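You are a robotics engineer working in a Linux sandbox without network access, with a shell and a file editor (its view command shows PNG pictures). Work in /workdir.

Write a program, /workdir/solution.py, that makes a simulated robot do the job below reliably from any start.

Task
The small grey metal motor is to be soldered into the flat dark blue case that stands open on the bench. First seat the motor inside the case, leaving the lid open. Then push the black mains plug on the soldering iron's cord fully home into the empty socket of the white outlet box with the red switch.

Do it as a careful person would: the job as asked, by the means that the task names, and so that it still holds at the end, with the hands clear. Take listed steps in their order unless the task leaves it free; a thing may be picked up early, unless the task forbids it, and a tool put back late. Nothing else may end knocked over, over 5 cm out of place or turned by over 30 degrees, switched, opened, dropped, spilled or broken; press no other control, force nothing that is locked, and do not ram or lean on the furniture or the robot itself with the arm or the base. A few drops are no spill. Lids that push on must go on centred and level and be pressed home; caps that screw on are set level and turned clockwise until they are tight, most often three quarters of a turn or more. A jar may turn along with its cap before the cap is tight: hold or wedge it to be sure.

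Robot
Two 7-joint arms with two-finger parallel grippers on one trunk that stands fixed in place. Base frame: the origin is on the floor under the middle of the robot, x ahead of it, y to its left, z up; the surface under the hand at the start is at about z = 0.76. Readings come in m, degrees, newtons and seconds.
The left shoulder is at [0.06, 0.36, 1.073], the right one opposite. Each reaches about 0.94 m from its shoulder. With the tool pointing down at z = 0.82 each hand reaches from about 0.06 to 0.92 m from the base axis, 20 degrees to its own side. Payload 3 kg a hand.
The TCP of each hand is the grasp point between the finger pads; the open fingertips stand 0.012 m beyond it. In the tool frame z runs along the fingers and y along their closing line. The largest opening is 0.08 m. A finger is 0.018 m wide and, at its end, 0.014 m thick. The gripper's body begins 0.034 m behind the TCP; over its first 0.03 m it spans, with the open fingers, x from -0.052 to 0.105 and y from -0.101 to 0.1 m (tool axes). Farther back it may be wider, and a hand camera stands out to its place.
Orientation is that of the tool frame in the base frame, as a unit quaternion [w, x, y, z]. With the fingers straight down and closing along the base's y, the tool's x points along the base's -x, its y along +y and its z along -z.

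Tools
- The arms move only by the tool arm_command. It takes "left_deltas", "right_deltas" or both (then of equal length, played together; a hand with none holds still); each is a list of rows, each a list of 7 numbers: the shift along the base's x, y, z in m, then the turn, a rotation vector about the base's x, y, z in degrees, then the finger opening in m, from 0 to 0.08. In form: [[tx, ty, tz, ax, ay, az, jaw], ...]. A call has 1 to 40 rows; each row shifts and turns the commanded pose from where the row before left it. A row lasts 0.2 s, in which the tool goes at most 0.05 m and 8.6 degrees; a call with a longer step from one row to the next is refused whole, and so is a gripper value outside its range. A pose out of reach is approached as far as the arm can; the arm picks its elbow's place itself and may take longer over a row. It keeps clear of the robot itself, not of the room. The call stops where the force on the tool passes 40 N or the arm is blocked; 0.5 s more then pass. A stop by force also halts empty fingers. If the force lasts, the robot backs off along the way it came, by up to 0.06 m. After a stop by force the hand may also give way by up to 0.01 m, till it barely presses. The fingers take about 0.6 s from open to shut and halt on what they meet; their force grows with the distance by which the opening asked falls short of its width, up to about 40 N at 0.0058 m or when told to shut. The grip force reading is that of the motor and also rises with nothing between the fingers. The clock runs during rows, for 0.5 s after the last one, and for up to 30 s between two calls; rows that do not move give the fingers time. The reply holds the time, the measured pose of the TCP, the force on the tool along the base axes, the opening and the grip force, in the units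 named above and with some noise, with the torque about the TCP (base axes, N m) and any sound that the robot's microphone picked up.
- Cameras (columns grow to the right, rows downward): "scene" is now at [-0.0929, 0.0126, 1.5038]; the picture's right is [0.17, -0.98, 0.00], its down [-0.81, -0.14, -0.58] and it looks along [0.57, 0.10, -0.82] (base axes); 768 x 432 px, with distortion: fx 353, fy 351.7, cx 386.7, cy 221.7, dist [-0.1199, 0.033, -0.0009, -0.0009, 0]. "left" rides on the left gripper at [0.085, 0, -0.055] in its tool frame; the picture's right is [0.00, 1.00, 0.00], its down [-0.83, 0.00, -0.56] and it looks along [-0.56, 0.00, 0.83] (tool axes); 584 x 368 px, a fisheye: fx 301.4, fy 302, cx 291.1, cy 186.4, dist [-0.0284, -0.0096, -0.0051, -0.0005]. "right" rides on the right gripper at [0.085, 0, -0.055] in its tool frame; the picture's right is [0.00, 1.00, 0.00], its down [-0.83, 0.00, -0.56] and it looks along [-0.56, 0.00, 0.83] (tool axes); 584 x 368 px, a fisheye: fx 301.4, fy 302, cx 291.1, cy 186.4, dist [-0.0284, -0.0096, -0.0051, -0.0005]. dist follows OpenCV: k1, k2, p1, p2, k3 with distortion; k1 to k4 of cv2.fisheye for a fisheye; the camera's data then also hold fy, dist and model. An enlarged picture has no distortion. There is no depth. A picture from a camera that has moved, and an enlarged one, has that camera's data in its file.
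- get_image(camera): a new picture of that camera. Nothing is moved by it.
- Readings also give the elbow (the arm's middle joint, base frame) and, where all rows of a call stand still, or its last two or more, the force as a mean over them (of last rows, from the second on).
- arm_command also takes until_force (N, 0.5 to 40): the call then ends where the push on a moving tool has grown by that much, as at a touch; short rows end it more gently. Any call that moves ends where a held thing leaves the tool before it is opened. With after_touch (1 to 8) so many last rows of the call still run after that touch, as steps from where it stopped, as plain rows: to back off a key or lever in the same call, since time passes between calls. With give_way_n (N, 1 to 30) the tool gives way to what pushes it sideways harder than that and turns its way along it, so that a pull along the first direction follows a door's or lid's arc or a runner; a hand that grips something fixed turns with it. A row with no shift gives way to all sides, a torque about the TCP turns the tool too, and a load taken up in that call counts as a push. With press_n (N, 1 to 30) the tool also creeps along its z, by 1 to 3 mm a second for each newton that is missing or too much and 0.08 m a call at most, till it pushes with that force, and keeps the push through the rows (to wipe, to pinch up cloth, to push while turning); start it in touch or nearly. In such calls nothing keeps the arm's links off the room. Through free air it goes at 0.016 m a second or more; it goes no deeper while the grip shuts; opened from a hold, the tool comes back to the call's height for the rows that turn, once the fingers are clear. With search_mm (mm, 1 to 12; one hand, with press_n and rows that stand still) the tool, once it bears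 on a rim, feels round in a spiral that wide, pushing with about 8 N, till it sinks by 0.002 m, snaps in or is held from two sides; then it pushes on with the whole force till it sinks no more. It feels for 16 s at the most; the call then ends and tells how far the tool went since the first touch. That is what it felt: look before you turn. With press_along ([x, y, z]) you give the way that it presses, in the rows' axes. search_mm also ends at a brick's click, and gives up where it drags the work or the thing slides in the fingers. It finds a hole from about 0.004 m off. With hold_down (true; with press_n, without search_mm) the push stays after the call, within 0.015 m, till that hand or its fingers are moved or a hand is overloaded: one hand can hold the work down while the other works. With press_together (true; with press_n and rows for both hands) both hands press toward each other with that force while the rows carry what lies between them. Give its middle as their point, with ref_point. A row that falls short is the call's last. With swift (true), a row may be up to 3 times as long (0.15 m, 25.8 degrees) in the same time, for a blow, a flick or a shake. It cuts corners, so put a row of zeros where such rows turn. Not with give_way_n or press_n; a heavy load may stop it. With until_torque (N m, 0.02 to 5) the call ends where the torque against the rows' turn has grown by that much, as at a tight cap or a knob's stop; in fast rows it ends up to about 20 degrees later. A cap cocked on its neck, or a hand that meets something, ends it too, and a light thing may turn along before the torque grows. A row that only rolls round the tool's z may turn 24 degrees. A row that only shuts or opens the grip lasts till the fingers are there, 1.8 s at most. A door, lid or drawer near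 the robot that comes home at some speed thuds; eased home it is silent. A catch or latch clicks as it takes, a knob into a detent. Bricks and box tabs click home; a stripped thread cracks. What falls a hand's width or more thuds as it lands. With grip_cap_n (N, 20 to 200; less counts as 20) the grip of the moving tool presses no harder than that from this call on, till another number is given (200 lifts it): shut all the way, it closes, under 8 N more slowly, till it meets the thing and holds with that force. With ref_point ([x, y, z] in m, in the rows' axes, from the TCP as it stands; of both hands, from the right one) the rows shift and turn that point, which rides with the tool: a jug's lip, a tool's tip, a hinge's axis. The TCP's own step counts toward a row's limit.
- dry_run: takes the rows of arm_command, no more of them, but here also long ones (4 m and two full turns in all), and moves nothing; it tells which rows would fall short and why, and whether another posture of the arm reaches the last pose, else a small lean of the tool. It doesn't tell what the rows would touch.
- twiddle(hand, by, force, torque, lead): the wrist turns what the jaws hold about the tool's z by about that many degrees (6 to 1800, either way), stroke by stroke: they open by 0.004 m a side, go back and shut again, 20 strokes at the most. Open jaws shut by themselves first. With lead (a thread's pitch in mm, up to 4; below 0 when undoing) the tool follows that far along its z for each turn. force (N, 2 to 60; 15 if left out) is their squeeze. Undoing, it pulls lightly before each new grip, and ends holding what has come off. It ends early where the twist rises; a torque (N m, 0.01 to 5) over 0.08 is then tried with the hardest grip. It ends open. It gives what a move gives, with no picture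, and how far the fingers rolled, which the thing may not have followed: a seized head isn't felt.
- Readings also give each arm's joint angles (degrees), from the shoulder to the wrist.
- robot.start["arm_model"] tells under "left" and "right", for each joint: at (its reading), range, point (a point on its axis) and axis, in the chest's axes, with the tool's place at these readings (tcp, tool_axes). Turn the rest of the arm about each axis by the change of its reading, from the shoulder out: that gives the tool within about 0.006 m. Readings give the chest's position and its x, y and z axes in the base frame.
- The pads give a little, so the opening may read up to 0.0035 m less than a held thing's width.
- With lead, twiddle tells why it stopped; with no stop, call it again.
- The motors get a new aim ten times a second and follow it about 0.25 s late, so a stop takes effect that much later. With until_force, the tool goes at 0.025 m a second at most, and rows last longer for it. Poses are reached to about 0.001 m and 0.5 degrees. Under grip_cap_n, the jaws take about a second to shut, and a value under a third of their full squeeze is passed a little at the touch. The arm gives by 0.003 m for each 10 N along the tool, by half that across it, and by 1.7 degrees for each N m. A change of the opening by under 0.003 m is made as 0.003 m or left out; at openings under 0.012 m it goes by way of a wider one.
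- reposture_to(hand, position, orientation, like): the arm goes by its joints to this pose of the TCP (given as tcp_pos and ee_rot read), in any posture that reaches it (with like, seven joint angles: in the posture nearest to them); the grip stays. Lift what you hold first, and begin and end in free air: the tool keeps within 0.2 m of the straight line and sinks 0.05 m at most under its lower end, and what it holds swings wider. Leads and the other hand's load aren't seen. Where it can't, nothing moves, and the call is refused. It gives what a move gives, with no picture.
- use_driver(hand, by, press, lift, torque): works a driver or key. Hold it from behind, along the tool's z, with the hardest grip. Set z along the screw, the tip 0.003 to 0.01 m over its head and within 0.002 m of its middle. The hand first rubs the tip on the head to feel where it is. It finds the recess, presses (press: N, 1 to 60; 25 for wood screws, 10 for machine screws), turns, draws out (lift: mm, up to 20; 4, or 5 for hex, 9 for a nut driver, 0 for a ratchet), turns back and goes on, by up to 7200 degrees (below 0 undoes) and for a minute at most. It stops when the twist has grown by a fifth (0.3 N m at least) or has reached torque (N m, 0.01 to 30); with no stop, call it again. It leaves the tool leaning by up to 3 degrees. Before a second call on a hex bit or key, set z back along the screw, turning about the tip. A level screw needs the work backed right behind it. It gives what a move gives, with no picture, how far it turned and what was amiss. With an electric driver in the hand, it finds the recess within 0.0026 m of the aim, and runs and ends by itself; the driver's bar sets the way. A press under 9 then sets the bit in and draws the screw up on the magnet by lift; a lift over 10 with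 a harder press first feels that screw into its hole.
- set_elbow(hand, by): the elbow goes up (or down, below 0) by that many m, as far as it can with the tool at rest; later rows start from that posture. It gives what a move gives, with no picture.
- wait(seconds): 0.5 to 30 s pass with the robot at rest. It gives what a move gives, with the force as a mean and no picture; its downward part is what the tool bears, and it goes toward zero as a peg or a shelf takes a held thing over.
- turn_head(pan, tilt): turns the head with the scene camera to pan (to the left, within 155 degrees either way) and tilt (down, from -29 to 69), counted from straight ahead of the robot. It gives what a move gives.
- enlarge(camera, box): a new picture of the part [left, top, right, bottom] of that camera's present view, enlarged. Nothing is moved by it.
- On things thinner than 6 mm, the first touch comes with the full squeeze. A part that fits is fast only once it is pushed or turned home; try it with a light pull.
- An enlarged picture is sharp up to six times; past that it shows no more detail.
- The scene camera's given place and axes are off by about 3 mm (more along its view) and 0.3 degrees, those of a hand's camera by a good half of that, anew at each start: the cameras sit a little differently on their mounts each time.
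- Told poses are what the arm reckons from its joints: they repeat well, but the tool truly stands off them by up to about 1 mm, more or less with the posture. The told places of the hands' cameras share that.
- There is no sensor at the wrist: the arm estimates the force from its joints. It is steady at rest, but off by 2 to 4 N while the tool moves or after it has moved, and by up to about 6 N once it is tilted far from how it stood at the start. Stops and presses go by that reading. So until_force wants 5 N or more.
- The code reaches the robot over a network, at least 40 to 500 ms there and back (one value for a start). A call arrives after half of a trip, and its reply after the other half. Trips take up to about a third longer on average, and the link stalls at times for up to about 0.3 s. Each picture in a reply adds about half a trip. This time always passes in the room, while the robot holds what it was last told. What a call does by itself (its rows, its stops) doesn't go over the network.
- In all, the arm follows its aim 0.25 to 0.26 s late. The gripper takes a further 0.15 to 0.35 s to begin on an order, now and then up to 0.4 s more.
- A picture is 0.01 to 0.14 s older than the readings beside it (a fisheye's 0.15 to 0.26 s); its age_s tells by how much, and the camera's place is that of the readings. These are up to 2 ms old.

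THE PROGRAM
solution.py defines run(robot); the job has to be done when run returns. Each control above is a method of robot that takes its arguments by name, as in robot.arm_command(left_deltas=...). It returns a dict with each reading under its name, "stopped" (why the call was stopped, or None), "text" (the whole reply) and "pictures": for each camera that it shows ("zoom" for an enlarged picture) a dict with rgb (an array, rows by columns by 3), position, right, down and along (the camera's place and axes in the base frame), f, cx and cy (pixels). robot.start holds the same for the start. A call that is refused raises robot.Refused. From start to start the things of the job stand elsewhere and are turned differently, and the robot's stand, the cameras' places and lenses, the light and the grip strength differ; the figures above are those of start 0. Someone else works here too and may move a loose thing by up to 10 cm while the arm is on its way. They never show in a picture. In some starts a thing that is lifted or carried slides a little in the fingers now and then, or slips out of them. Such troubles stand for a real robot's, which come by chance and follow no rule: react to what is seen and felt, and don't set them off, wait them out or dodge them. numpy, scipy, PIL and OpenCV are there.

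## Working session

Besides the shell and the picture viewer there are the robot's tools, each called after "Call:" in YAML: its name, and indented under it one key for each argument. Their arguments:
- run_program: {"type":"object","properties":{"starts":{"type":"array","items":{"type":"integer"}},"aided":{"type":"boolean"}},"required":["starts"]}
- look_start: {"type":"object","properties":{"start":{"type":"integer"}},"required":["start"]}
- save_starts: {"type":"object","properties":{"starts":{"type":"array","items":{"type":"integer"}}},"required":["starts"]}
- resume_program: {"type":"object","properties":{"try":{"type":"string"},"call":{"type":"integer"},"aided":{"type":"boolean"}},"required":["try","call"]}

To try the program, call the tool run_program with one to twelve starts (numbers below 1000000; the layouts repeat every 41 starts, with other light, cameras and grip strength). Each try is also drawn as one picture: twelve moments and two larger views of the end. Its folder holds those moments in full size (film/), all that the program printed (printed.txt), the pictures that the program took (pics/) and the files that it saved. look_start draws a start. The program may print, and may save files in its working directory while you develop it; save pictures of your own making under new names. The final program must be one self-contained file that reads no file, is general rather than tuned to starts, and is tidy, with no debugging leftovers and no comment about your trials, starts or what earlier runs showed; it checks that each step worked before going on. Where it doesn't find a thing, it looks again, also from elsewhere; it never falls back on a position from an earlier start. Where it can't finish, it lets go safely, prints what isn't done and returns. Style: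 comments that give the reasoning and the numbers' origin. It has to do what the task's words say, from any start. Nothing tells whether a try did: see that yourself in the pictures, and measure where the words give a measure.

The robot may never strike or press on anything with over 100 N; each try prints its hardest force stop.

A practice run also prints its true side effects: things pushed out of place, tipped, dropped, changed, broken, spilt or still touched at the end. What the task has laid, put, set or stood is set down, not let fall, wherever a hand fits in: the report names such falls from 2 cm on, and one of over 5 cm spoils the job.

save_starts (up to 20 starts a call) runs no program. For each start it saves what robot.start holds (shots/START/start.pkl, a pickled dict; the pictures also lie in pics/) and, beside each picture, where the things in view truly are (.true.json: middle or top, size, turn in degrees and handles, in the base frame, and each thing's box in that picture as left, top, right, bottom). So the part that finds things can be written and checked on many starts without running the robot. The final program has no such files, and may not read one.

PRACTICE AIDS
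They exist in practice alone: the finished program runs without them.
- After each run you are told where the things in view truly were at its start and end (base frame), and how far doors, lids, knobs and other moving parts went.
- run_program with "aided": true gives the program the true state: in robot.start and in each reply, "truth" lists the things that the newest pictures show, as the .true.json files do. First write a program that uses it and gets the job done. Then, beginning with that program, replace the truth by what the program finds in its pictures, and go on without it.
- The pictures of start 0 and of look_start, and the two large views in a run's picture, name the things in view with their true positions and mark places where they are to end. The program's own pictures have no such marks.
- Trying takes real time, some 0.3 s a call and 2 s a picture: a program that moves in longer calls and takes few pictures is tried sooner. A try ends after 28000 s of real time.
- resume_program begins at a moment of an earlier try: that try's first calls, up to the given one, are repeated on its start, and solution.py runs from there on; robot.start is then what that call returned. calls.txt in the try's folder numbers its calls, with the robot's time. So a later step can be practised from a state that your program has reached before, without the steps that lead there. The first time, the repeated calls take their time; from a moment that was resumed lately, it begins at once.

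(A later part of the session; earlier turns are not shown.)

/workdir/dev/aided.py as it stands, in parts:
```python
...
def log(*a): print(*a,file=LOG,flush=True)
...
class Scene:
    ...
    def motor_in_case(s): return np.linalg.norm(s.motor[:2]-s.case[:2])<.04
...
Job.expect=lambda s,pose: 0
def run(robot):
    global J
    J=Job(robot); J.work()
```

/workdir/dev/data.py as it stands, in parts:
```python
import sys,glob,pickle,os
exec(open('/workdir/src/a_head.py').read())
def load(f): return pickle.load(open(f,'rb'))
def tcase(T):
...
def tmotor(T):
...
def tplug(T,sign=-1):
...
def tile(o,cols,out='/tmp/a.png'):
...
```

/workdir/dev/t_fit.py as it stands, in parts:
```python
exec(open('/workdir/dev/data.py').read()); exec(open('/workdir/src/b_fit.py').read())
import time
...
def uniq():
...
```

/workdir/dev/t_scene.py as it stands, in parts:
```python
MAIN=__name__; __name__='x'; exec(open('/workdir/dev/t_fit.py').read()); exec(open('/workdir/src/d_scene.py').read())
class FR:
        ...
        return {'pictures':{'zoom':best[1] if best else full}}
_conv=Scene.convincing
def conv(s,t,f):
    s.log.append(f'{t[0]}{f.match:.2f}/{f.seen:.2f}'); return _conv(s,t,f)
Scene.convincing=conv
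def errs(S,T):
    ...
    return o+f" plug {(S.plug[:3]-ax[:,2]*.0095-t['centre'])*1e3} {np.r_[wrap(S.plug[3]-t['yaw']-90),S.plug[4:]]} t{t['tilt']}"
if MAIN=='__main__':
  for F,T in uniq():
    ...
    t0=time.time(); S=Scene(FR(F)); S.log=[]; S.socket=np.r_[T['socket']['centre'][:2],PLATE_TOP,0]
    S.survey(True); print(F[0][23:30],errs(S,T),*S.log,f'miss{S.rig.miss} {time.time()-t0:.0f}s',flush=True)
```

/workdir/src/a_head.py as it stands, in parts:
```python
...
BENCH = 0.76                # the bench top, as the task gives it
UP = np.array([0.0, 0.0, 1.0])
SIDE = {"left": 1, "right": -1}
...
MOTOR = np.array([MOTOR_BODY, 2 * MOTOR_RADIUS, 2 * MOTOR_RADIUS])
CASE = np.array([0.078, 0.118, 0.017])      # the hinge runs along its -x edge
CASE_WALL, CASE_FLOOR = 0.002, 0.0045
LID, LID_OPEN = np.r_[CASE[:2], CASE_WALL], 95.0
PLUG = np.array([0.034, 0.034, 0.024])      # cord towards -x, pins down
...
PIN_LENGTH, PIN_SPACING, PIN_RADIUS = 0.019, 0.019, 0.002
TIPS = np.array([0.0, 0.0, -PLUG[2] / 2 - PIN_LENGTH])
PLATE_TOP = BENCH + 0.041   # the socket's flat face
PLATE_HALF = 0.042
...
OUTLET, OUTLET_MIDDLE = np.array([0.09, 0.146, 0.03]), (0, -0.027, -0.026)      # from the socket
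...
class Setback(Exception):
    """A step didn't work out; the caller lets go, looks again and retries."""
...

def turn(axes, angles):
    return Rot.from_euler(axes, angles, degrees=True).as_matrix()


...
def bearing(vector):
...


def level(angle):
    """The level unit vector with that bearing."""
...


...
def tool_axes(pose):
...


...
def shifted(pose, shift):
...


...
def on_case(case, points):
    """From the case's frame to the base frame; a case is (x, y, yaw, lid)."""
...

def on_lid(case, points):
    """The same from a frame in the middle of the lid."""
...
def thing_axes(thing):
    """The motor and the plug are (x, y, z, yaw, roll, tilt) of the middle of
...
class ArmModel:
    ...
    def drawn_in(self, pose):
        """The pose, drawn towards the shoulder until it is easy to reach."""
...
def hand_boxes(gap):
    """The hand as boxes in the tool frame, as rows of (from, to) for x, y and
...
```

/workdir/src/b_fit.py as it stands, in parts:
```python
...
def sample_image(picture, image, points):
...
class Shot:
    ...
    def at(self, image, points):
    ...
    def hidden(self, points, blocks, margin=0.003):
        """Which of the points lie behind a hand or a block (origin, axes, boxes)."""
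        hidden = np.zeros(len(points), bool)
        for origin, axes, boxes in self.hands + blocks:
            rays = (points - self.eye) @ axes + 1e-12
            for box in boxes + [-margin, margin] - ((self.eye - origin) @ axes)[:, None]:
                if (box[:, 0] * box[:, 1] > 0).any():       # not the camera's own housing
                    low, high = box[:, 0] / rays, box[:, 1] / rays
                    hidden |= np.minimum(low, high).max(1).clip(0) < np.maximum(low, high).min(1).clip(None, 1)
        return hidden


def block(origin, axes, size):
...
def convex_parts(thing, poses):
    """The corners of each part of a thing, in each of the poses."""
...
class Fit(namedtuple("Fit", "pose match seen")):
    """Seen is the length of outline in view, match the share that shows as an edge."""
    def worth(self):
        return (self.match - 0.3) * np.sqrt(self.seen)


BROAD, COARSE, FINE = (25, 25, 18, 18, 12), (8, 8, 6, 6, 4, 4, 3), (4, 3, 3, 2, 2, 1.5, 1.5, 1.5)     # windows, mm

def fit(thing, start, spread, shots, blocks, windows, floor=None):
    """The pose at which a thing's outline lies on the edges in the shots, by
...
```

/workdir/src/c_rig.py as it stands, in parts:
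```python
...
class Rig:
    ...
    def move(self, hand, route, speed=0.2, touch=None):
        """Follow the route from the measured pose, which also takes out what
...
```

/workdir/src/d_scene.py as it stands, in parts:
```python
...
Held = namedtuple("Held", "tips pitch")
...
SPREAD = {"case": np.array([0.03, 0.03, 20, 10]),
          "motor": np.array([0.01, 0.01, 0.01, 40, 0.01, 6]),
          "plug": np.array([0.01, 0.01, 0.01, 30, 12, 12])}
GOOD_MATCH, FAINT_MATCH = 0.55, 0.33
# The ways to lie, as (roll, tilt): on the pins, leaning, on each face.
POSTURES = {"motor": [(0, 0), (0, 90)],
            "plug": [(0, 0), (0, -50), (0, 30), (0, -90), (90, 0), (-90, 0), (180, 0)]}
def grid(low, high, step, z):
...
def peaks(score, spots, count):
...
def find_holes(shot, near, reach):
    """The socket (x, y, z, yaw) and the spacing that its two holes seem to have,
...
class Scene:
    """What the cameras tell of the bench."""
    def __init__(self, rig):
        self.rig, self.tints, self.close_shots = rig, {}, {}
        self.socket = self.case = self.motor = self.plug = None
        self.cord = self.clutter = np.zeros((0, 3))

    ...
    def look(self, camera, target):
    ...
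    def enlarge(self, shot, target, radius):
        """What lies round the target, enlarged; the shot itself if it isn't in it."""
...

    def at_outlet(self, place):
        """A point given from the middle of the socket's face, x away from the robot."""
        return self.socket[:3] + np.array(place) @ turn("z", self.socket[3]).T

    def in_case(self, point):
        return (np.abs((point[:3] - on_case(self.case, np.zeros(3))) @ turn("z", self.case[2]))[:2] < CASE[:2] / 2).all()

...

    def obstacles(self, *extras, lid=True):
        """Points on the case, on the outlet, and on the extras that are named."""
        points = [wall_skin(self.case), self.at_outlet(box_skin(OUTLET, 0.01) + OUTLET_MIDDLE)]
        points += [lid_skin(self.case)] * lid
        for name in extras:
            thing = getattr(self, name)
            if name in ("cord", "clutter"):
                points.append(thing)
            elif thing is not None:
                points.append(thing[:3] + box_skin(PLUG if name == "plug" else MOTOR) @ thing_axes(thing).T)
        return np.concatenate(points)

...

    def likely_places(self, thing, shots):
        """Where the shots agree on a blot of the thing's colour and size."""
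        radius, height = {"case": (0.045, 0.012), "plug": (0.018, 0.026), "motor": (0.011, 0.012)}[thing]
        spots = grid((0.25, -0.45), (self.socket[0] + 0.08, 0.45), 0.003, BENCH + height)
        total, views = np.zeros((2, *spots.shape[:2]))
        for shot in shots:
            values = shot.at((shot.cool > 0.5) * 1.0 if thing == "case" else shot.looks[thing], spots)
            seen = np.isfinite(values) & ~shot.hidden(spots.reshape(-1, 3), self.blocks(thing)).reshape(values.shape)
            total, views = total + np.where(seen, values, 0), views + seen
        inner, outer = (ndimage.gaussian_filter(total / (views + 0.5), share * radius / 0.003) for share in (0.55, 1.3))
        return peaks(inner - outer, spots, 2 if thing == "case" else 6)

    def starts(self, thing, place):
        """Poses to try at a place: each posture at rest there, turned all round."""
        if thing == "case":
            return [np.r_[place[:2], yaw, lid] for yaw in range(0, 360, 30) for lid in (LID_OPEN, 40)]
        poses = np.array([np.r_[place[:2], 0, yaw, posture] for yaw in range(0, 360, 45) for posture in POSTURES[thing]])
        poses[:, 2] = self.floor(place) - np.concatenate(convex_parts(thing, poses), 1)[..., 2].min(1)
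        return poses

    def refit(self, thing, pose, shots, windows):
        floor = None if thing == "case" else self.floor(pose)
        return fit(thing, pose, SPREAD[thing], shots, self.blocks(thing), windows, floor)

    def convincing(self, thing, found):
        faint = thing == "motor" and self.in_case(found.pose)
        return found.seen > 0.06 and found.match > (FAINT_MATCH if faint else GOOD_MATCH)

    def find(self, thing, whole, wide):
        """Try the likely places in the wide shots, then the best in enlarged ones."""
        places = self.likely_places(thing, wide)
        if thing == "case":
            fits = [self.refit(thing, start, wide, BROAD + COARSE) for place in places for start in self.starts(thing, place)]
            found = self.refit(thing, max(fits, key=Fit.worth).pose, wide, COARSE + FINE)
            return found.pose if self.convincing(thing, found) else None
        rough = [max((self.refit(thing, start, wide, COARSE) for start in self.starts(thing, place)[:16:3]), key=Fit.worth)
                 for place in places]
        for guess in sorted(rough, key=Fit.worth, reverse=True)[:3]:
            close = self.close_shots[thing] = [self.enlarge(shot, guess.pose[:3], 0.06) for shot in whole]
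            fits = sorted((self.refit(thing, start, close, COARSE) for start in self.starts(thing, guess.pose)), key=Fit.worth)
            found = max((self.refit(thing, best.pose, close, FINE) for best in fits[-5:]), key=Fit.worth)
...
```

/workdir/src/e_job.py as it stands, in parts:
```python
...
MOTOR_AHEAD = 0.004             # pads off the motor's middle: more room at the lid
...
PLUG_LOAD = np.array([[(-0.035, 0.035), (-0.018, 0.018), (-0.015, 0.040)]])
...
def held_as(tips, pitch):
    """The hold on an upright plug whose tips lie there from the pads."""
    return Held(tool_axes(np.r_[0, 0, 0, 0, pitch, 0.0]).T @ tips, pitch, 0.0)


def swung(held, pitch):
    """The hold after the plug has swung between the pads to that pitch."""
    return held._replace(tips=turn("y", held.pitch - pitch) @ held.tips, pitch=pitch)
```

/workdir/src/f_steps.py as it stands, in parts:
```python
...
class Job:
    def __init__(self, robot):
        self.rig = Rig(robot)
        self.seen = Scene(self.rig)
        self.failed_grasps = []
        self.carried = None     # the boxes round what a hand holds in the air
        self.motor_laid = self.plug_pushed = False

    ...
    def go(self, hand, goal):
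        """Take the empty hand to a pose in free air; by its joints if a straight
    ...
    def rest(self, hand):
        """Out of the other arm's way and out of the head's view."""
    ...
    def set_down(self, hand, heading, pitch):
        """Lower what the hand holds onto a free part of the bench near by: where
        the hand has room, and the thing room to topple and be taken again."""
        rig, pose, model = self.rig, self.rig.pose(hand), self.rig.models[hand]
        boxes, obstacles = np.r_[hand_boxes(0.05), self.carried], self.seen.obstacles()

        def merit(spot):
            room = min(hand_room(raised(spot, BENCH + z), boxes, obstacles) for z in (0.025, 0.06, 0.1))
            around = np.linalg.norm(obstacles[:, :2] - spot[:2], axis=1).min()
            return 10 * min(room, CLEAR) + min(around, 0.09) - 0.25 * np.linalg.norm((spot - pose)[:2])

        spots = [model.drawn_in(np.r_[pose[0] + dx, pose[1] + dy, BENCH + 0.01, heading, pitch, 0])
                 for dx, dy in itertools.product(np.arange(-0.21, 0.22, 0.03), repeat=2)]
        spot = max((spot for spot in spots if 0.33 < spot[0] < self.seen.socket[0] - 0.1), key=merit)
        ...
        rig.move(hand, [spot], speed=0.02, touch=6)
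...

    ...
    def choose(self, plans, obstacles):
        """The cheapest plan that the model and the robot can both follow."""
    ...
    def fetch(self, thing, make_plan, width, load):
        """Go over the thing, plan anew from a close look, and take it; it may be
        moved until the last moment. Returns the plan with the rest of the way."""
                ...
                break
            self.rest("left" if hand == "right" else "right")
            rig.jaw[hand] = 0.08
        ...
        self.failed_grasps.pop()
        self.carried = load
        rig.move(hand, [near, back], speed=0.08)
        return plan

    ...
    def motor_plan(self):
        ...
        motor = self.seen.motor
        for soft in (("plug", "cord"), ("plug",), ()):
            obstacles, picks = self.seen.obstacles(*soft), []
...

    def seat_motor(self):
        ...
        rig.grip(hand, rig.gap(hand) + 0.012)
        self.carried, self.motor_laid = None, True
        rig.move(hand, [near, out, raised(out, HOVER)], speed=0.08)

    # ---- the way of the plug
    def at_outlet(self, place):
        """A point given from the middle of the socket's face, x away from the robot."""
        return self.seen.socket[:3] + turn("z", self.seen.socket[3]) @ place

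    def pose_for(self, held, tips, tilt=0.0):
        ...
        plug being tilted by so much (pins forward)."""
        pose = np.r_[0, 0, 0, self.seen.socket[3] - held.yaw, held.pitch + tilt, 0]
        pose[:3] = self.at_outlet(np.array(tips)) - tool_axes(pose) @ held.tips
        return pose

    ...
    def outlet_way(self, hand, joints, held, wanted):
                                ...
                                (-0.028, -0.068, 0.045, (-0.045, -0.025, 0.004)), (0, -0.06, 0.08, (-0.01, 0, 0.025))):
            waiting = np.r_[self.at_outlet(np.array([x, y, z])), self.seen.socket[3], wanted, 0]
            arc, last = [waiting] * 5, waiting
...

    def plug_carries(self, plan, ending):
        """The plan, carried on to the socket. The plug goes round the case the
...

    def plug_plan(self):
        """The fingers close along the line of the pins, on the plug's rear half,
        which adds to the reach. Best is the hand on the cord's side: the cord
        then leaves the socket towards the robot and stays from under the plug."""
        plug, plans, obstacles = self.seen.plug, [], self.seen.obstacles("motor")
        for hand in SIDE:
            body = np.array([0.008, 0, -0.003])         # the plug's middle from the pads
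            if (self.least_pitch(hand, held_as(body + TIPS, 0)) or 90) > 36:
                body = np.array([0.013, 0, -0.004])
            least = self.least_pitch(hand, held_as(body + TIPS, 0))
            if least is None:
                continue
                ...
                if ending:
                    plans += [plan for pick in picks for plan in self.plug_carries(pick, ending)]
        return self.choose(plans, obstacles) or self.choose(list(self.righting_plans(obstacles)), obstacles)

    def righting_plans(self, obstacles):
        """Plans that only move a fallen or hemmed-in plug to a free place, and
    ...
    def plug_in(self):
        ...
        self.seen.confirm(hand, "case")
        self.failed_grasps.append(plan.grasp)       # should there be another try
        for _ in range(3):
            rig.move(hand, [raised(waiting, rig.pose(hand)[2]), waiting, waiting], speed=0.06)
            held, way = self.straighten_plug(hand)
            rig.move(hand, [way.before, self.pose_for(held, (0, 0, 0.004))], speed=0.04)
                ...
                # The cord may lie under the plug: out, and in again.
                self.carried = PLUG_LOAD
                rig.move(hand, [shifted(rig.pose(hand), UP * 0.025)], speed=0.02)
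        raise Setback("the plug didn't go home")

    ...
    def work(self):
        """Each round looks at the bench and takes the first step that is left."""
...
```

```bash
cd /workdir && python3 - <<'E'
p='/workdir/src/d_scene.py'; s=open(p).read()
a=s.index("    def in_case(self, point):"); b=s.index("    def obstacles(self")
s=s[:a]+'''    def in_case(self, points):
        local = (points[..., :2] - self.case[:2]) @ turn("z", self.case[2])[:2, :2]
        return (np.abs(local) < CASE[:2] / 2).all(-1)

    def floor(self, points):
        """The height of what lies under the points; at the socket, of the holes' ends."""
        off = np.abs(points[..., :2] - self.socket[:2]).max(-1)
        return np.where(off < PLATE_HALF, PLATE_TOP - PIN_LENGTH * (off < 0.006), BENCH + CASE_FLOOR * self.in_case(points))

    def blocks(self, thing):
        """What may hide a thing; the things are found in this order."""
        blocks = [block(self.at_outlet(OUTLET_MIDDLE), turn("z", self.socket[3]), OUTLET),
                  block(self.at_outlet(UP * -0.008), turn("z", self.socket[3]), np.array([0.08, 0.08, 0.01]))]
        if thing == "case":
            return blocks
        case, axes = self.case, turn("z", self.case[2])
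        blocks.append(block(on_lid(case, np.zeros(3)), axes @ turn("y", -case[3]), LID))
        for outward in np.r_[np.eye(3)[:2], -np.eye(3)[:2]]:
            blocks.append(block(on_case(case, (outward + UP) * CASE / 2), axes, CASE * (outward == 0)))
        for other, size in (("plug", PLUG), ("motor", MOTOR)):
            if thing == other:
                break
            if (pose := getattr(self, other)) is not None:
                blocks.append(block(pose[:3], thing_axes(pose), size))
        return blocks

'''+s[b:]
a=s.index("    def likely_places(")
s=s[:a]+'''    def likely_places(self, thing, shots):
        """Where the shots agree on a blot of the thing's colour and size."""
        radius, height = {"case": (0.045, 0.012), "plug": (0.018, 0.026), "motor": (0.011, 0.012)}[thing]
        spots = grid((0.25, -0.45), (self.socket[0] + 0.08, 0.45), 0.003, BENCH)
        spots[..., 2] = height + (BENCH if thing == "case" else self.floor(spots))
        total, views = np.zeros((2, *spots.shape[:2]))
        for shot in shots:
            values = shot.at((shot.cool > 0.5) * 1.0 if thing == "case" else shot.looks[thing], spots)
            seen = np.isfinite(values) & ~shot.hidden(spots, self.blocks(thing))
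            total, views = total + np.where(seen, values, 0), views + seen
        inner, outer = (ndimage.gaussian_filter(total / (views + 0.5), share * radius / 0.003) for share in (0.55, 1.3))
        return peaks(inner - outer, spots, 2 if thing == "case" else 8)

    def starts(self, thing, place):
        """Poses to try at a place: each posture at rest there, turned all round."""
        if thing == "case":
            return [np.r_[place[:2], yaw, lid] for lid in (LID_OPEN, 50) for yaw in range(0, 360, 20)]
        poses = np.array([np.r_[place[:2], 0, yaw, posture] for posture in POSTURES[thing] for yaw in range(0, 360, 45)])
        poses[:, 2] = self.floor(place) - np.concatenate(convex_parts(thing, poses), 1)[..., 2].min(1)
        return poses

    def refit(self, thing, pose, shots, windows):
        floor = None if thing == "case" else self.floor(pose)
        return fit(thing, pose, SPREAD[thing], shots, self.blocks(thing), windows, floor)

    def best_fit(self, thing, starts, shots, windows):
        rough = sorted((self.refit(thing, start, shots, windows) for start in starts), key=Fit.worth)
        return max((self.refit(thing, found.pose, shots, FINE) for found in rough[-5:]), key=Fit.worth)

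    def merit(self, thing, found):
        """Above 0 if enough of the outline is in view, and enough of that matches."""
        faint = thing == "motor" and self.in_case(found.pose)
        return min(found.match - (FAINT_MATCH if faint else GOOD_MATCH), 10 * (found.seen - 0.06))

    def guesses(self, thing, wide):
        """Where the thing was last seen or put, then the likely places, best first."""
        if getattr(self, thing) is not None:
            yield getattr(self, thing)[:3]
        rough = [max((self.refit(thing, start, wide, COARSE) for start in self.starts(thing, place)[:3]), key=Fit.worth)
                 for place in self.likely_places(thing, wide)]
        for found in sorted(rough, key=lambda found: -self.merit(thing, found))[:4]:
            yield found.pose[:3]

    def find(self, thing, whole, wide):
        """The motor's or the plug's pose from enlarged shots of the guesses, or None."""
        best, pose = 0, None
        for guess in self.guesses(thing, wide):
            close = [self.enlarge(shot, guess, 0.06) for shot in whole]
            found = self.best_fit(thing, self.starts(thing, guess), close, COARSE)
            if self.merit(thing, found) > best:
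                best, pose, self.close_shots[thing] = self.merit(thing, found), found.pose, close
            if best > 0.2:
                break
        return pose

    def survey(self, plug_wanted):
        """Place everything from the head's and both hands' cameras. Returns the
        name of a thing that is needed and wasn't found, or None."""
        middle = np.array([self.socket[0] - 0.3, self.socket[1], BENCH])
        whole = [self.look(camera, middle) for camera in ("scene", *SIDE)]
        wide = [self.enlarge(whole[0], middle, 0.33), *whole[1:]]
        if self.case is None:       # the hands place the socket better than the head
            found = [find_holes(self.enlarge(shot, self.socket[:3], 0.05), self.socket, 0.035) for shot in whole[1:]]
            self.socket = np.mean([holes[0] for holes in found if holes] or [self.socket], axis=0)
        starts = [start for place in self.likely_places("case", wide) for start in self.starts("case", place)]
        found = self.best_fit("case", starts, wide, BROAD + COARSE)
        if self.merit("case", found) < 0:
            return "case"
        self.case = found.pose
        self.plug = self.find("plug", whole, wide)
        self.motor = self.find("motor", whole, wide)
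        self.map_the_rest(wide)
        return "motor" if self.motor is None else "plug" if plug_wanted and self.plug is None else None

    def map_the_rest(self, shots):
        """The cord and the clutter, as the cells over the bench that two shots see
        taken and none sees free. The known things don't count either way."""
        spots = np.stack([grid((0.3, -0.45), (self.socket[0] + 0.2, 0.45), 0.005, BENCH + z)
                          for z in np.arange(0.003, 0.13, 0.007)], 2)
        for name, cells in (("cord", spots[:, :, :7]), ("clutter", spots)):
            free, votes = np.zeros((2, *cells.shape[:3]), int)
            for shot in shots:
                marked = (shot.looks["plug"] > 0.4) & (shot.shade > 0.5)
                if name == "clutter":
                    marked = (np.abs(shot.cool) > 0.2) | (np.abs(shot.red) > 0.4) | (shot.shade > 0.9)
                slack = round((0.002 + shot.looseness) / shot.pixel) | 1
                value = shot.at(ndimage.maximum_filter(marked * 1.0, slack), cells)
                taken = (value > 0.5) & (free == 0)
                unsure = np.zeros_like(taken)
                open_cells = np.isfinite(value) & (free == 0)
                unsure[open_cells] = shot.hidden(2 * cells[open_cells] - shot.eye, self.blocks(name))
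                votes += taken & ~unsure
                free += (value <= 0.5) & ~unsure
            solid = (free == 0) & (votes >= 2)
            if name == "clutter":
                solid = np.logical_and.accumulate(ndimage.binary_opening(solid, np.ones((3, 3, 1))), axis=2)
                solid &= ~ndimage.binary_erosion(solid) & (np.indices(solid.shape).sum(0) % 2 == 0)
            setattr(self, name, cells[solid])

    # ---- looking again

    def confirm(self, hand, *things):
        """Raise a setback if the hand's camera shows that a thing has been moved."""
        shot = self.look(hand, self.rig.pose(hand)[:3] - UP * 0.03)
        for thing in things:
            known = getattr(self, thing)
            found = self.refit(thing, known, [shot], COARSE)
            shift = np.concatenate(convex_parts(thing, np.array([known, found.pose])), 1)
            shift = np.linalg.norm(shift[1] - shift[0], axis=1).mean()
            if found.seen > (0.15 if thing == "case" else 0.04) and (found.match < 0.3 or shift > 0.008):
                raise Setback(f"the {thing} isn't where it was")

    def look_closely(self, hand, thing):
        """Add a close shot from the hand to those that the thing was placed by."""
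        known = getattr(self, thing)
        shot = self.enlarge(self.look(hand, known[:3]), known[:3], 0.05)
        found = self.refit(thing, known, [shot], COARSE)
        if found.seen > 0.04 and (found.match < 0.3 or np.linalg.norm((found.pose - known)[:2]) > 0.008):
            raise Setback(f"the {thing} isn't where it was")
        self.close_shots[thing].append(shot)
        starts = [known, known + [0, 0, 0, 180, 0, 0]] if thing == "motor" else [known]
        setattr(self, thing, self.best_fit(thing, starts, self.close_shots[thing], COARSE).pose)

    def plug_at_hand(self, hand, starts):
        """The plug's pose as this hand's camera sees it; the other hand's camera,
        from the side, adds the tilt. Also returns this hand's whole shot."""
        middle = starts[0][:3]
        whole = [self.look(camera, middle) for camera in (hand, other(hand))]
        shots = [self.enlarge(shot, middle, 0.05) for shot in whole]
        shots[0].looseness, shots[1].looseness = 0.0001, 0.004
        spread, blocks = np.array([0.008, 0.003, 0.008, 2, 2, 15]), self.blocks("plug")
        found = max((fit("plug", start, spread, shots, blocks, COARSE + FINE) for start in starts), key=Fit.worth)
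        if found.match < FAINT_MATCH:
            raise Setback("the plug isn't to be seen at the fingers")
        return found.pose, whole[0]

    def held_plug(self, hand):
        """How the plug sits in the hand. The socket is placed anew by the same
        camera, in depth too, so that the camera's own error drops out."""
        pose = self.rig.pose(hand)
        middle = pose[:3] + tool_axes(pose) @ [0.008, 0, 0.004]
        starts = [np.r_[middle, pose[3] + flip, 0, tilt * sign] for flip, sign in ((0, 1), (180, -1)) for tilt in range(-15, 76, 15)]
        plug, whole = self.plug_at_hand(hand, starts)
        if holes := find_holes(self.enlarge(whole, self.socket[:3], 0.03), self.socket, 0.02):
            self.socket = np.r_[whole.eye + (holes[0][:3] - whole.eye) * PIN_SPACING / holes[1], holes[0][3]]
        pins = thing_axes(plug) @ TIPS
        tilt = np.degrees(np.arctan2(pins @ level(pose[3]), -pins[2]))
        return Held(tool_axes(pose).T @ (plug[:3] + pins - pose[:3]), pose[4] - tilt)

    def plug_standing(self, depth):
        return np.r_[self.at_outlet(-TIPS - UP * depth), self.socket[3], 0, 0]

    def plug_depth(self, hand):
        """How deep the pins are in the socket."""
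        starts = [self.plug_standing(depth) + [0, 0, 0, flip, 0, 0] for depth in (0.009, 0.017) for flip in (0, 180)]
        plug, _ = self.plug_at_hand(hand, starts)
        return self.plug_standing(0)[2] - plug[2]

    # ---- what follows from it

    def plug_in_socket(self):
        return self.plug is not None and np.abs(self.plug - self.plug_standing(PIN_LENGTH))[:3].max() < 0.007

    def cord_loops(self):
        """Whether the cord turns back and passes under the plug or in front of it."""
        local = (self.cord - self.plug[:3]) @ turn("z", self.plug[3])
        return ((local[:, 0] > -0.005) & (np.linalg.norm(local[:, :2], axis=1) < 0.055)).sum() > 8

    def cord_bearing(self, pose):
        """The pose's bearing from the case, counted on along the cord. That comes
        from the left, and reaches the right either in front of the case or behind."""
        angle, offsets = bearing(pose[:2] - self.case[:2]), self.cord[:, :2] - self.case[:2]
        near = bearing(offsets[np.linalg.norm(offsets, axis=1) < 0.17])
        in_front = (np.abs(near) > 150).sum() > max(8, (np.abs(near) < 30).sum())
        return angle + 360 * (angle < -135 or (angle < 0 and in_front))


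'''
s=s.replace("for other, size in ((\"plug\", PLUG), (\"motor\", MOTOR)):\n            if thing == other:\n                break\n            if (pose := getattr(self, other))","for name, size in ((\"plug\", PLUG), (\"motor\", MOTOR)):\n            if thing == name:\n                break\n            if (pose := getattr(self, name))")
s=s.replace("GOOD_MATCH, FAINT_MATCH = 0.55, 0.33","GOOD_MATCH, FAINT_MATCH = 0.5, 0.3")
open(p,'w').write(s)
p='/workdir/src/b_fit.py'; s=open(p).read()
s=s.replace("hidden = np.zeros(len(points), bool)","hidden = np.zeros(points.shape[:-1], bool)").replace("np.minimum(low, high).max(1).clip(0) < np.maximum(low, high).min(1).clip(None, 1)","np.minimum(low, high).max(-1).clip(0) < np.maximum(low, high).min(-1).clip(None, 1)")
s=s.replace("(self.match - 0.3) * np.sqrt(self.seen)","(self.match - 0.3) * self.seen").replace("(4, 3, 3, 2, 2, 1.5, 1.5, 1.5)","(4, 3, 3, 2, 2, 1.5, 1.5, 1.2, 1.2)")
open(p,'w').write(s)
p='/workdir/src/a_head.py'; s=open(p).read()
s=s.replace('''def turn(axes, angles):''','''def other(hand):
    return "left" if hand == "right" else "right"


def turn(axes, angles):''')
open(p,'w').write(s)
p='/workdir/dev/t_scene.py'; s=open(p).read()
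s=s.replace('''_conv=Scene.convincing
def conv(s,t,f):
    s.log.append(f'{t[0]}{f.match:.2f}/{f.seen:.2f}'); return _conv(s,t,f)
Scene.convincing=conv''','''_bf=Scene.best_fit
def bf(s,t,*a):
    f=_bf(s,t,*a); s.log.append(f'{t[0]}{f.match:.2f}/{f.seen:.2f}'); return f
Scene.best_fit=bf''')
s=s.replace("    S.survey(True); print(F[0][23:30],errs(S,T),*S.log,f'miss{S.rig.miss} {time.time()-t0:.0f}s',flush=True)","""    if 'p004' not in F[0]: S.motor=np.r_[tmotor(T),0,0]+[.003,-.003,0,0,0,0]
    S.survey(True); print(F[0][23:30],errs(S,T),*S.log,f'miss{S.rig.miss} {time.time()-t0:.0f}s',S.cord_loops(),round(S.cord_bearing(S.plug)),flush=True)
    if 'p004' in F[0]: MAPS.append(topmap(S))
  tile(MAPS,5)""")
s=s.replace("if MAIN==","""MAPS=[]
def topmap(S):
    g=grid((0.3,-.45),(1.1,.45),.0025,BENCH); im=np.zeros(g.shape,np.uint8)
    for c in ('left','right'):
        p=S.rig.last[c]; v=np.stack([sample_image(p,p['rgb'][...,k].astype(float),g) for k in(2,1,0)],-1); use=np.isfinite(v[...,0])&((g[...,1]>S.socket[1])==(c=='left')); im[use]=v[use]
    for P,cord in((S.clutter,0),(S.cord,1)):
        for q in P[np.argsort(P[:,2])]:
            col=(0,255,0) if cord else tuple(int(x) for x in cv2.applyColorMap(np.uint8([[(q[2]-BENCH)/.13*255]]),cv2.COLORMAP_JET)[0,0])
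            cv2.circle(im,(int((q[1]+.45)/.0025),int((q[0]-.3)/.0025)),0 if cord else 1,col,-1)
    return np.ascontiguousarray(im[::-1,::-1])
if MAIN==""")
open(p,'w').write(s)
E
python3 dev/t_scene.py
```

```text
1/p004_ case [-0.3 -0.2  0.2  1.5] motor [-1.   0.7 -0.9  0.7 -0. ] plug [142.7 153.5  -1.8] [-5.5 -7.3 37.1] t1 c0.71/1.86 p0.69/0.28 p0.72/0.36 m0.92/0.30 miss5 15s True 44
1/p017_ case [-0.4 -0.3  0.2  1.5] motor [  -0.5    0.2   -1.5 -179.4    1.4] plug [141.  153.6   2.9] [ -3.3 182.5 -11.2] t1 c0.71/1.86 p0.69/0.29 p0.73/0.37 m0.89/0.31 miss5 13s True 44
1/p033_ case [-0.4 -0.2  0.2  1.5] motor [ -2.2   0.9   1.6  -2.3 -11.1] plug [140.8 153.9   3.3] [ -1.9 184.2 -10.6] t1 c0.71/1.86 p0.70/0.28 p0.70/0.36 m0.58/0.31 miss5 13s True 44
12/p004 case [-1.1 -1.8 -0.5 -0.1] motor [-1.4  0.1  0.3  0.6  0.1] plug [-0.3 -0.6  0.3] [ 0.1 -0.2 -0.4] t0 c0.82/1.63 p0.86/0.49 m0.88/0.30 miss2 12s False 7
12/p020 case [-1.  -1.6 -0.5 -0.1] motor [-0.5  0.1  0.5  2.8 -5. ] plug [-0.  -0.6  0.2] [ 0.1 -0.4 -0.4] t0 c0.83/1.63 p0.86/0.49 m0.79/0.26 miss2 11s False 7
12/p033 case [-1.1 -1.8 -0.5 -0.3] motor [-0.4 -0.1  0.6  2.9 -5.1] plug [ 77.4 344.4   2.3] [-21.9  -7.6  44.7] t50 c0.82/1.63 p0.70/0.53 p0.56/0.37 p0.75/0.36 m0.79/0.26 miss8 15s True 58
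12/p046 case [-1.  -1.8 -0.5 -0.3] motor [-0.1 -0.1  0.5  2.6 -4.6] plug [ 0.4  0.3 -0.1] [ -0.8   0.1 -91.1] t90 c0.83/1.63 p0.79/0.48 m0.80/0.26 miss2 11s False 10
15/p004 case [-0.8 -0.9 -0.2 -0. ] motor [0.2 1.3 0.  0.7 1.6] plug [120.8 202.4  -1.7] [150.4  -6.3  35.6] t12 c0.72/1.82 p0.58/0.43 p0.70/0.37 m0.92/0.21 miss5 13s True 59
15/p020 case [-0.8 -0.7 -0.3  0.1] motor [-0.9  1.5 -1.4 -0.4  2.1] plug [122.1 202.   -1.7] [148.7  -9.5  37.2] t12 c0.75/1.81 p0.59/0.43 p0.71/0.37 m0.64/0.21 miss5 12s True 59
17/p004 case [-0.6 -0.7  0.3  0.2] motor [-1.7 -0.8  0.6  0.1 -0.8] plug [-1.6 -0.4  0.1] [ 0.1  0.6 -0.7] t1 c0.68/1.97 p0.86/0.51 m0.94/0.20 miss2 12s False 145
17/p017 case [-0.9 -0.7  0.3  0.2] motor [-1.2 -0.9 -0.4  0.5  0.9] plug [-1.7 -0.4  0. ] [ 0.2  0.7 -0.7] t1 c0.68/1.98 p0.86/0.51 m0.93/0.22 miss2 11s False 145
17/p033 case [-0.9 -0.6  0.3  0.3] motor [-0.1  2.5  1.1  6.7 -6.5] plug [-1.6 -0.4  0.1] [ 0.1  0.6 -0.7] t1 c0.69/1.99 p0.86/0.51 m0.54/0.31 miss2 11s False 145
21/p004 case [ 1.9  0.1  0.2 -0.3] motor [  1.   -0.4  -2.1 179.6  -0.1] plug [ 1.6  0.8 -0.4] [ 0.8 -0.1 -0.7] t1 c0.73/1.82 p0.83/0.48 m0.73/0.20 miss2 12s False 110
21/p020 case [ 1.6  0.1  0.1 -0.4] motor [ 135.7  315.2   -4.  -145.4    3.4] plug [ 1.3  1.3 -0.4] [ 0.2  0.3 -1.1] t1 c0.74/1.82 p0.86/0.48 m0.43/0.25 m0.41/0.18 m0.92/0.19 miss5 13s False 110
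23/p004 case [-1.  -0.8  0.2 -0.4] motor [-0.1  0.4 -1.   0.4 -0.2] plug [ 0.1  0.2 -0.8] [-0.1 -0.2 -1.1] t1 c0.85/1.37 p0.79/0.50 m0.89/0.31 miss2 12s False 143
23/p020 case [-1.3 -0.9  0.2 -0.4] motor [  -2.     1.6   -0.7 -178.1    2.6] plug [-0.3  0.3 -0.8] [-0.1 -0.1 -1. ] t1 c0.84/1.39 p0.80/0.50 m0.72/0.20 miss2 11s False 143
4/p004_ case [-0.9 -1.6  0.4 -0.1] motor [-0.9 -2.4 -1.6  0.1 -0.2] plug [-0.4 -2.4 -1.2] [ 0.4  0.2 -1.2] t2 c0.85/1.55 p0.80/0.45 m0.91/0.31 miss2 11s True 69
4/p017_ case [-0.9 -1.8  0.4 -0.1] motor [-0.8 -2.  -2.5  0.1 -1. ] plug [-0.3 -2.6 -1.2] [ 0.3  0.2 -0.9] t2 c0.85/1.55 p0.81/0.45 m0.90/0.31 miss2 11s True 69
4/p030_ case [-0.6 -1.5  0.5 -0. ] motor [-1.2 -3.1 -2.2 -0.8 -3. ] plug [-0.  -2.3 -1.1] [ 0.4  0.3 -1. ] t2 c0.85/1.55 p0.81/0.45 m0.88/0.30 miss2 11s True 69
4/p046_ case [-0.9 -1.7  0.4  0. ] motor [165.1 346.8  -3.9  18.8   0.6] plug [-0.4 -2.4 -1.1] [ 0.3  0.1 -1.4] t2 c0.85/1.55 p0.81/0.45 m0.39/0.12 m0.45/0.12 m0.92/0.20 miss5 13s True 69
4/p072_ case [-0.7 -1.7  0.4 -0. ] motor [ 1.  -2.6  0.4 -1.   0.5] plug [-0.  -2.5 -1.1] [ 0.5 -0.1 -1.1] t1 c0.85/1.55 p0.80/0.45 m0.42/0.12 m0.60/0.14 miss2 12s True 69
4/p085_ case [-0.7 -1.9  0.4 -0. ] motor [   1.9   -0.     3.4 -102.    91.4] plug [112.8 225.7   1.6] [19.5 -3.5 44.8] t50 c0.85/1.55 p0.67/0.57 p0.72/0.37 m0.42/0.12 m0.44/0.12 m0.55/0.30 m0.47/0.14 m0.59/0.30 miss10 16s True 65
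4/p098_ case [-0.8 -1.8  0.5 -0.1] motor [ 164.5  347.6   -3.6 -155.8    1.6] plug [-0.7 -1.3 -1.3] [  0.5  -0.2 -50.8] t50 c0.85/1.55 p0.67/0.57 p0.57/0.38 p0.65/0.43 p0.62/0.26 m0.42/0.12 m0.44/0.12 m0.92/0.20 miss13 19s False 61
6/p004_ case [-0.4  0.7  0.3 -0.2] motor [ 0.1  2.1 -0.5  0.   0.3] plug [ 0.1  1.6 -1. ] [ 0.1  0.6 -0.1] t0 c0.83/1.57 p0.82/0.48 m0.94/0.27 miss2 12s False -52
6/p020_ case [-0.6  0.6  0.3 -0.2] motor [-0.4  0.3 -1.5  1.9 -0.3] plug [-0.1  1.6 -0.8] [ 0.1  0.5 -0.1] t0 c0.83/1.57 p0.82/0.48 m0.79/0.17 miss2 11s False -52
6/p044_ case [-1.3  0.9  0.4 -0.3] motor [-0.9  0.9 -0.4  9.1 -6.3] plug [  2.1 189.1   4.6] [-77.1  25.9  40.5] t50 c0.83/1.55 p0.61/0.40 p0.70/0.36 p0.59/0.36 p0.69/0.27 m0.78/0.16 miss10 16s True 60
8/p004_ case [-0.7 -1.  -1.  -0.3] motor [ -0.4  -0.1  -0.4 179.1   0.5] plug [-0.8 -0.9  0.2] [-0.2 -1.  -0.7] t0 c0.72/1.82 p0.83/0.49 m0.81/0.31 miss2 12s False 44
8/p020_ case [-0.9 -0.7 -0.7  1.6] motor [-0.8 -0.4 -0.6  0.7  0.9] plug [-0.6 -0.8  0.2] [-0.2 -1.2 -0.7] t0 c0.72/1.80 p0.83/0.49 m0.67/0.32 miss2 11s False 43
9/p004_ case [ 0.4 -3.   0.5  0.4] motor [ 1.1 -0.7 -0.1  0.6  1.1] plug [ 0.6 -2.6 -0.1] [ 0.  -1.   0.3] t0 c0.93/1.28 p0.83/0.50 m0.93/0.31 miss2 11s False -110
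9/p020_ case [ 0.2 -3.1  0.5  0.3] motor [ 0.1 -1.6  0.3  2.3  3.2] plug [ 0.5 -2.7 -0.1] [ 0.  -1.1  0.3] t0 c0.93/1.28 p0.83/0.50 m0.63/0.19 miss2 10s False -110
```

View /tmp/a.png

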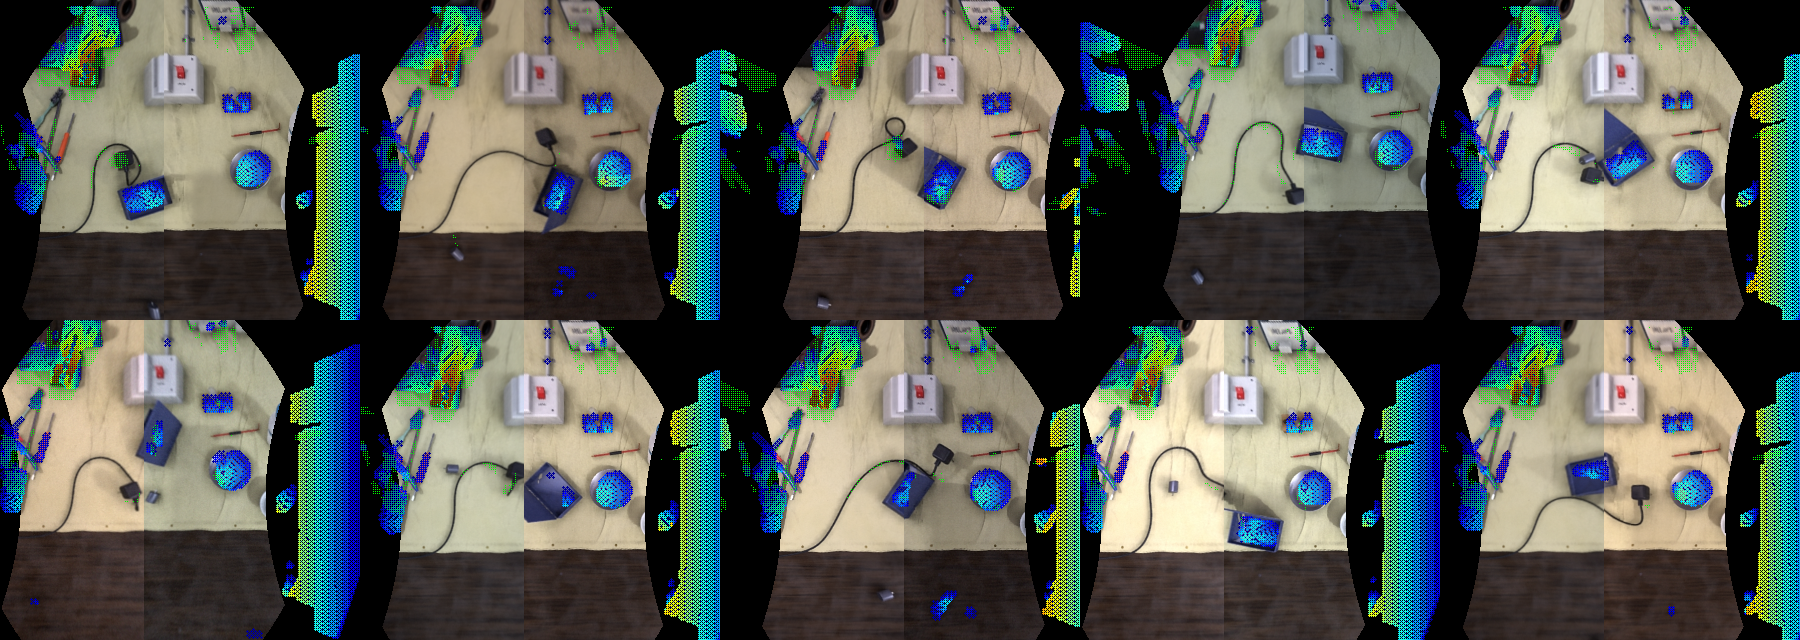

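```bash
cd /workdir && python3 - <<'E'
p='/workdir/src/d_scene.py'; s=open(p).read()
def rep(a,b):
    global s
    assert a in s,a
    s=s.replace(a,b)
rep('''        self.rig, self.tints, self.close_shots = rig, {}, {}
''','''        self.rig, self.tints, self.close_shots = rig, {}, {}
        self.expected = {}      # where the motor and the plug were last seen or put
''')
rep('''        """Where the thing was last seen or put, then the likely places, best first."""
        if getattr(self, thing) is not None:
            yield getattr(self, thing)[:3]
''','''        """Places to look at, each with the merit that ends the search there."""
        if thing in self.expected:
            yield self.expected[thing], 0.0
''')
rep("            yield found.pose[:3]\n","            yield found.pose[:3], 0.2\n")
rep("for guess in self.guesses(thing, wide):","for guess, enough in self.guesses(thing, wide):")
rep('''                best, pose, self.close_shots[thing] = self.merit(thing, found), found.pose, close
            if best > 0.2:
                break
        return pose
''','''                best, pose, self.close_shots[thing] = self.merit(thing, found), found.pose, close
            if best > enough:
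                break
        if pose is not None:
            self.expected[thing] = pose[:3]
        return pose
''')
a=s.index("    def map_the_rest"); b=s.index("    # ---- looking again")
s=s[:a]+'''    def carve(self, cells, shots, marks, slack):
        """Which cells two shots see marked and none sees clear, give or take the
        slack. Where a known thing is in the line of sight, a shot has no say."""
        known = self.blocks("rest") + [block(on_case(self.case, np.zeros(3)), turn("z", self.case[2]), CASE)]
        free, votes = np.zeros(cells.shape[:-1], bool), np.zeros(cells.shape[:-1], int)
        for shot, marked in zip(shots, marks):
            value = shot.at(ndimage.maximum_filter(marked * 1.0, round(2 * slack * shot.looseness / shot.pixel) | 1), cells)
            says = np.isfinite(value) & ~free
            says[says] = ~shot.hidden(2 * cells[says] - shot.eye, known)
            free, votes = free | says & (value < 0.5), votes + says
        return ~free & (votes >= 2)

    def map_the_rest(self, shots):
        """Clutter is what isn't bench-coloured, stands on the bench and is 15 mm
        wide or more. The cord is what is dark and grey, and lies apart from that."""
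        cells = np.stack([grid((0.3, -0.45), (self.socket[0] + 0.2, 0.45), 0.005, BENCH + z)
                          for z in np.arange(0.003, 0.13, 0.007)], 2)
        solid = self.carve(cells, shots, [(s.cool > 0.24) | (np.abs(s.red - 0.1) > 0.35) | (s.shade > 0.9) for s in shots], 0.5)
        solid = np.logical_and.accumulate(ndimage.binary_opening(solid, np.ones((3, 3, 1))), axis=2)
        self.clutter = cells[solid & ~ndimage.binary_erosion(solid) & (np.indices(solid.shape).sum(0) % 2 == 0)]
        dark = self.carve(cells[:, :, :6], shots, [(s.looks["plug"] > 0.22) & (s.shade > 0.35) for s in shots], 1.2)
        self.cord = cells[:, :, :6][dark & ~ndimage.binary_dilation(solid[:, :, :1], np.ones((7, 7, 1)))]

'''+s[b:]
rep('''    def plug_in_socket(self):''','''    def motor_in_case(self):
        """Lying on the floor, its middle is 15 mm over the bench; on the rim, 22 or more."""
        return self.in_case(self.motor) and self.motor[2] < BENCH + 0.0205

    def plug_in_socket(self):''')
open(p,'w').write(s)

p='/workdir/src/e_job.py'; s=open(p).read()
rep("@ tips, pitch, 0.0)","@ tips, pitch)")
rep("held._replace(tips=turn(\"y\", held.pitch - pitch) @ held.tips, pitch=pitch)","Held(turn(\"y\", held.pitch - pitch) @ held.tips, pitch)")
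open(p,'w').write(s)

p='/workdir/src/f_steps.py'; s=open(p).read()
rep('''    def at_outlet(self, place):
        """A point given from the middle of the socket's face, x away from the robot."""
        return self.seen.socket[:3] + turn("z", self.seen.socket[3]) @ place

''','')
rep("self.at_outlet(np.array(tips))","self.seen.at_outlet(tips)")
rep("self.at_outlet(np.array([x, y, z]))","self.seen.at_outlet([x, y, z])")
rep("self.seen.socket[3] - held.yaw","self.seen.socket[3]")
s=s.replace('self.rest("left" if hand == "right" else "right")','self.rest(other(hand))')
rep("np.r_[hand_boxes(0.05), self.carried], self.seen.obstacles()","np.r_[hand_boxes(0.05), self.carried], self.seen.obstacles(\"clutter\", \"cord\", *self.seen.expected)")
rep('''        self.carried = load
''','''        self.carried = load
        del self.seen.expected[thing]
''')
rep('for soft in (("plug", "cord"), ("plug",), ()):','for soft in (("clutter", "plug", "cord"), ("clutter", "plug"), ("plug",), ()):')
rep('''        self.carried, self.motor_laid = None, True
''','''        self.carried, self.motor_laid = None, True
        self.seen.expected["motor"] = place[:3] - MOTOR_AHEAD * level(place[3])
''')
rep('''    def plug_plan(self):
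        """The fingers close''','''    def plug_plan(self):
        """The clutter's shape is known only roughly, so it is the first to be given up."""
        for soft in (("motor", "clutter"), ("motor",)):
            obstacles = self.seen.obstacles(*soft)
            plan = self.choose(self.plugging_plans(obstacles), obstacles) or self.choose(self.righting_plans(obstacles), obstacles)
            if plan:
                return plan
        return None

    def plugging_plans(self, obstacles):
        """The fingers close''')
rep('plug, plans, obstacles = self.seen.plug, [], self.seen.obstacles("motor")','plug = self.seen.plug')
rep('''                    plans += [plan for pick in picks for plan in self.plug_carries(pick, ending)]
        return self.choose(plans, obstacles) or self.choose(list(self.righting_plans(obstacles)), obstacles)
''','''                    for pick in picks:
                        yield from self.plug_carries(pick, ending)
''')
rep('''        self.failed_grasps.append(plan.grasp)       # should there be another try
''','''        self.failed_grasps.append(plan.grasp)       # should there be another try
        side = SIDE[other(hand)]
        self.go(other(hand), rig.models[other(hand)].drawn_in(np.r_[waiting[0] + 0.02, waiting[1] + 0.27 * side, 1.0, 90 * side, 0, 0]))
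''')
rep('''                self.carried = None
                self.plug_pushed''','''                self.carried, self.seen.expected["plug"] = None, self.seen.plug_standing(PIN_LENGTH)[:3]
                self.plug_pushed''')
rep('''                self.carried = PLUG_LOAD
                rig.move(hand, [shifted(rig.pose(hand), UP * 0.025)]''','''                self.carried = PLUG_LOAD
                del self.seen.expected["plug"]
                rig.move(hand, [shifted(rig.pose(hand), UP * 0.025)]''')
rep('''        """Go over the thing, plan anew''','''        """Go over the thing, plan anew''')
s=s.rstrip()+"\n"
open(p,'w').write(s)
open('/workdir/src/g_run.py','w').write('''

def run(robot):
    Job(robot).work()
''')
E
cat > dev/t_map.py <<'E'
MM=__name__; __name__='y'; exec(open('/workdir/dev/t_scene.py').read())
for F,T in uniq():
    if 'p004' not in F[0]: continue
    S=Scene(FR(F)); S.log=[]; S.socket=np.r_[T['socket']['centre'][:2],PLATE_TOP,0]; S.case=tcase(T); S.motor=np.r_[tmotor(T),0,0]; S.plug=tplug(T)
    middle=np.array([S.socket[0]-.3,S.socket[1],BENCH]); whole=[S.look(c,middle) for c in('scene',*SIDE)]; wide=[S.enlarge(whole[0],middle,.33),*whole[1:]]
    t0=time.time(); S.map_the_rest(wide); MAPS.append(topmap(S))
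    local=(S.cord-S.plug[:3])@turn('z',S.plug[3]); off=S.cord[:,:2]-S.case[:2]; near=bearing(off[np.linalg.norm(off,axis=1)<.17])
    print(F[0][23:26],len(S.clutter),len(S.cord),'loop',((local[:,0]>-.005)&(np.linalg.norm(local[:,:2],axis=1)<.055)).sum(),'front/behind',(abs(near)>150).sum(),(abs(near)<30).sum(),round(S.cord_bearing(S.plug)),f'{time.time()-t0:.1f}s')
tile(MAPS,5)
E
python3 dev/t_map.py
```

```text
1/p 5433 3354 loop 95 front/behind 0 29 37 12.4s
12/ 4996 2743 loop 0 front/behind 0 30 7 11.1s
15/ 2091 4193 loop 1 front/behind 0 0 57 6.2s
17/ 2380 5884 loop 0 front/behind 0 0 145 6.7s
21/ 5217 2712 loop 0 front/behind 0 0 110 11.4s
23/ 6258 2592 loop 24 front/behind 49 3 144 13.4s
4/p 5372 2576 loop 56 front/behind 0 0 69 11.4s
6/p 4376 3915 loop 0 front/behind 0 26 -53 10.0s
8/p 5853 2739 loop 24 front/behind 1 0 44 12.4s
9/p 5020 2919 loop 0 front/behind 19 0 250 11.3s
```

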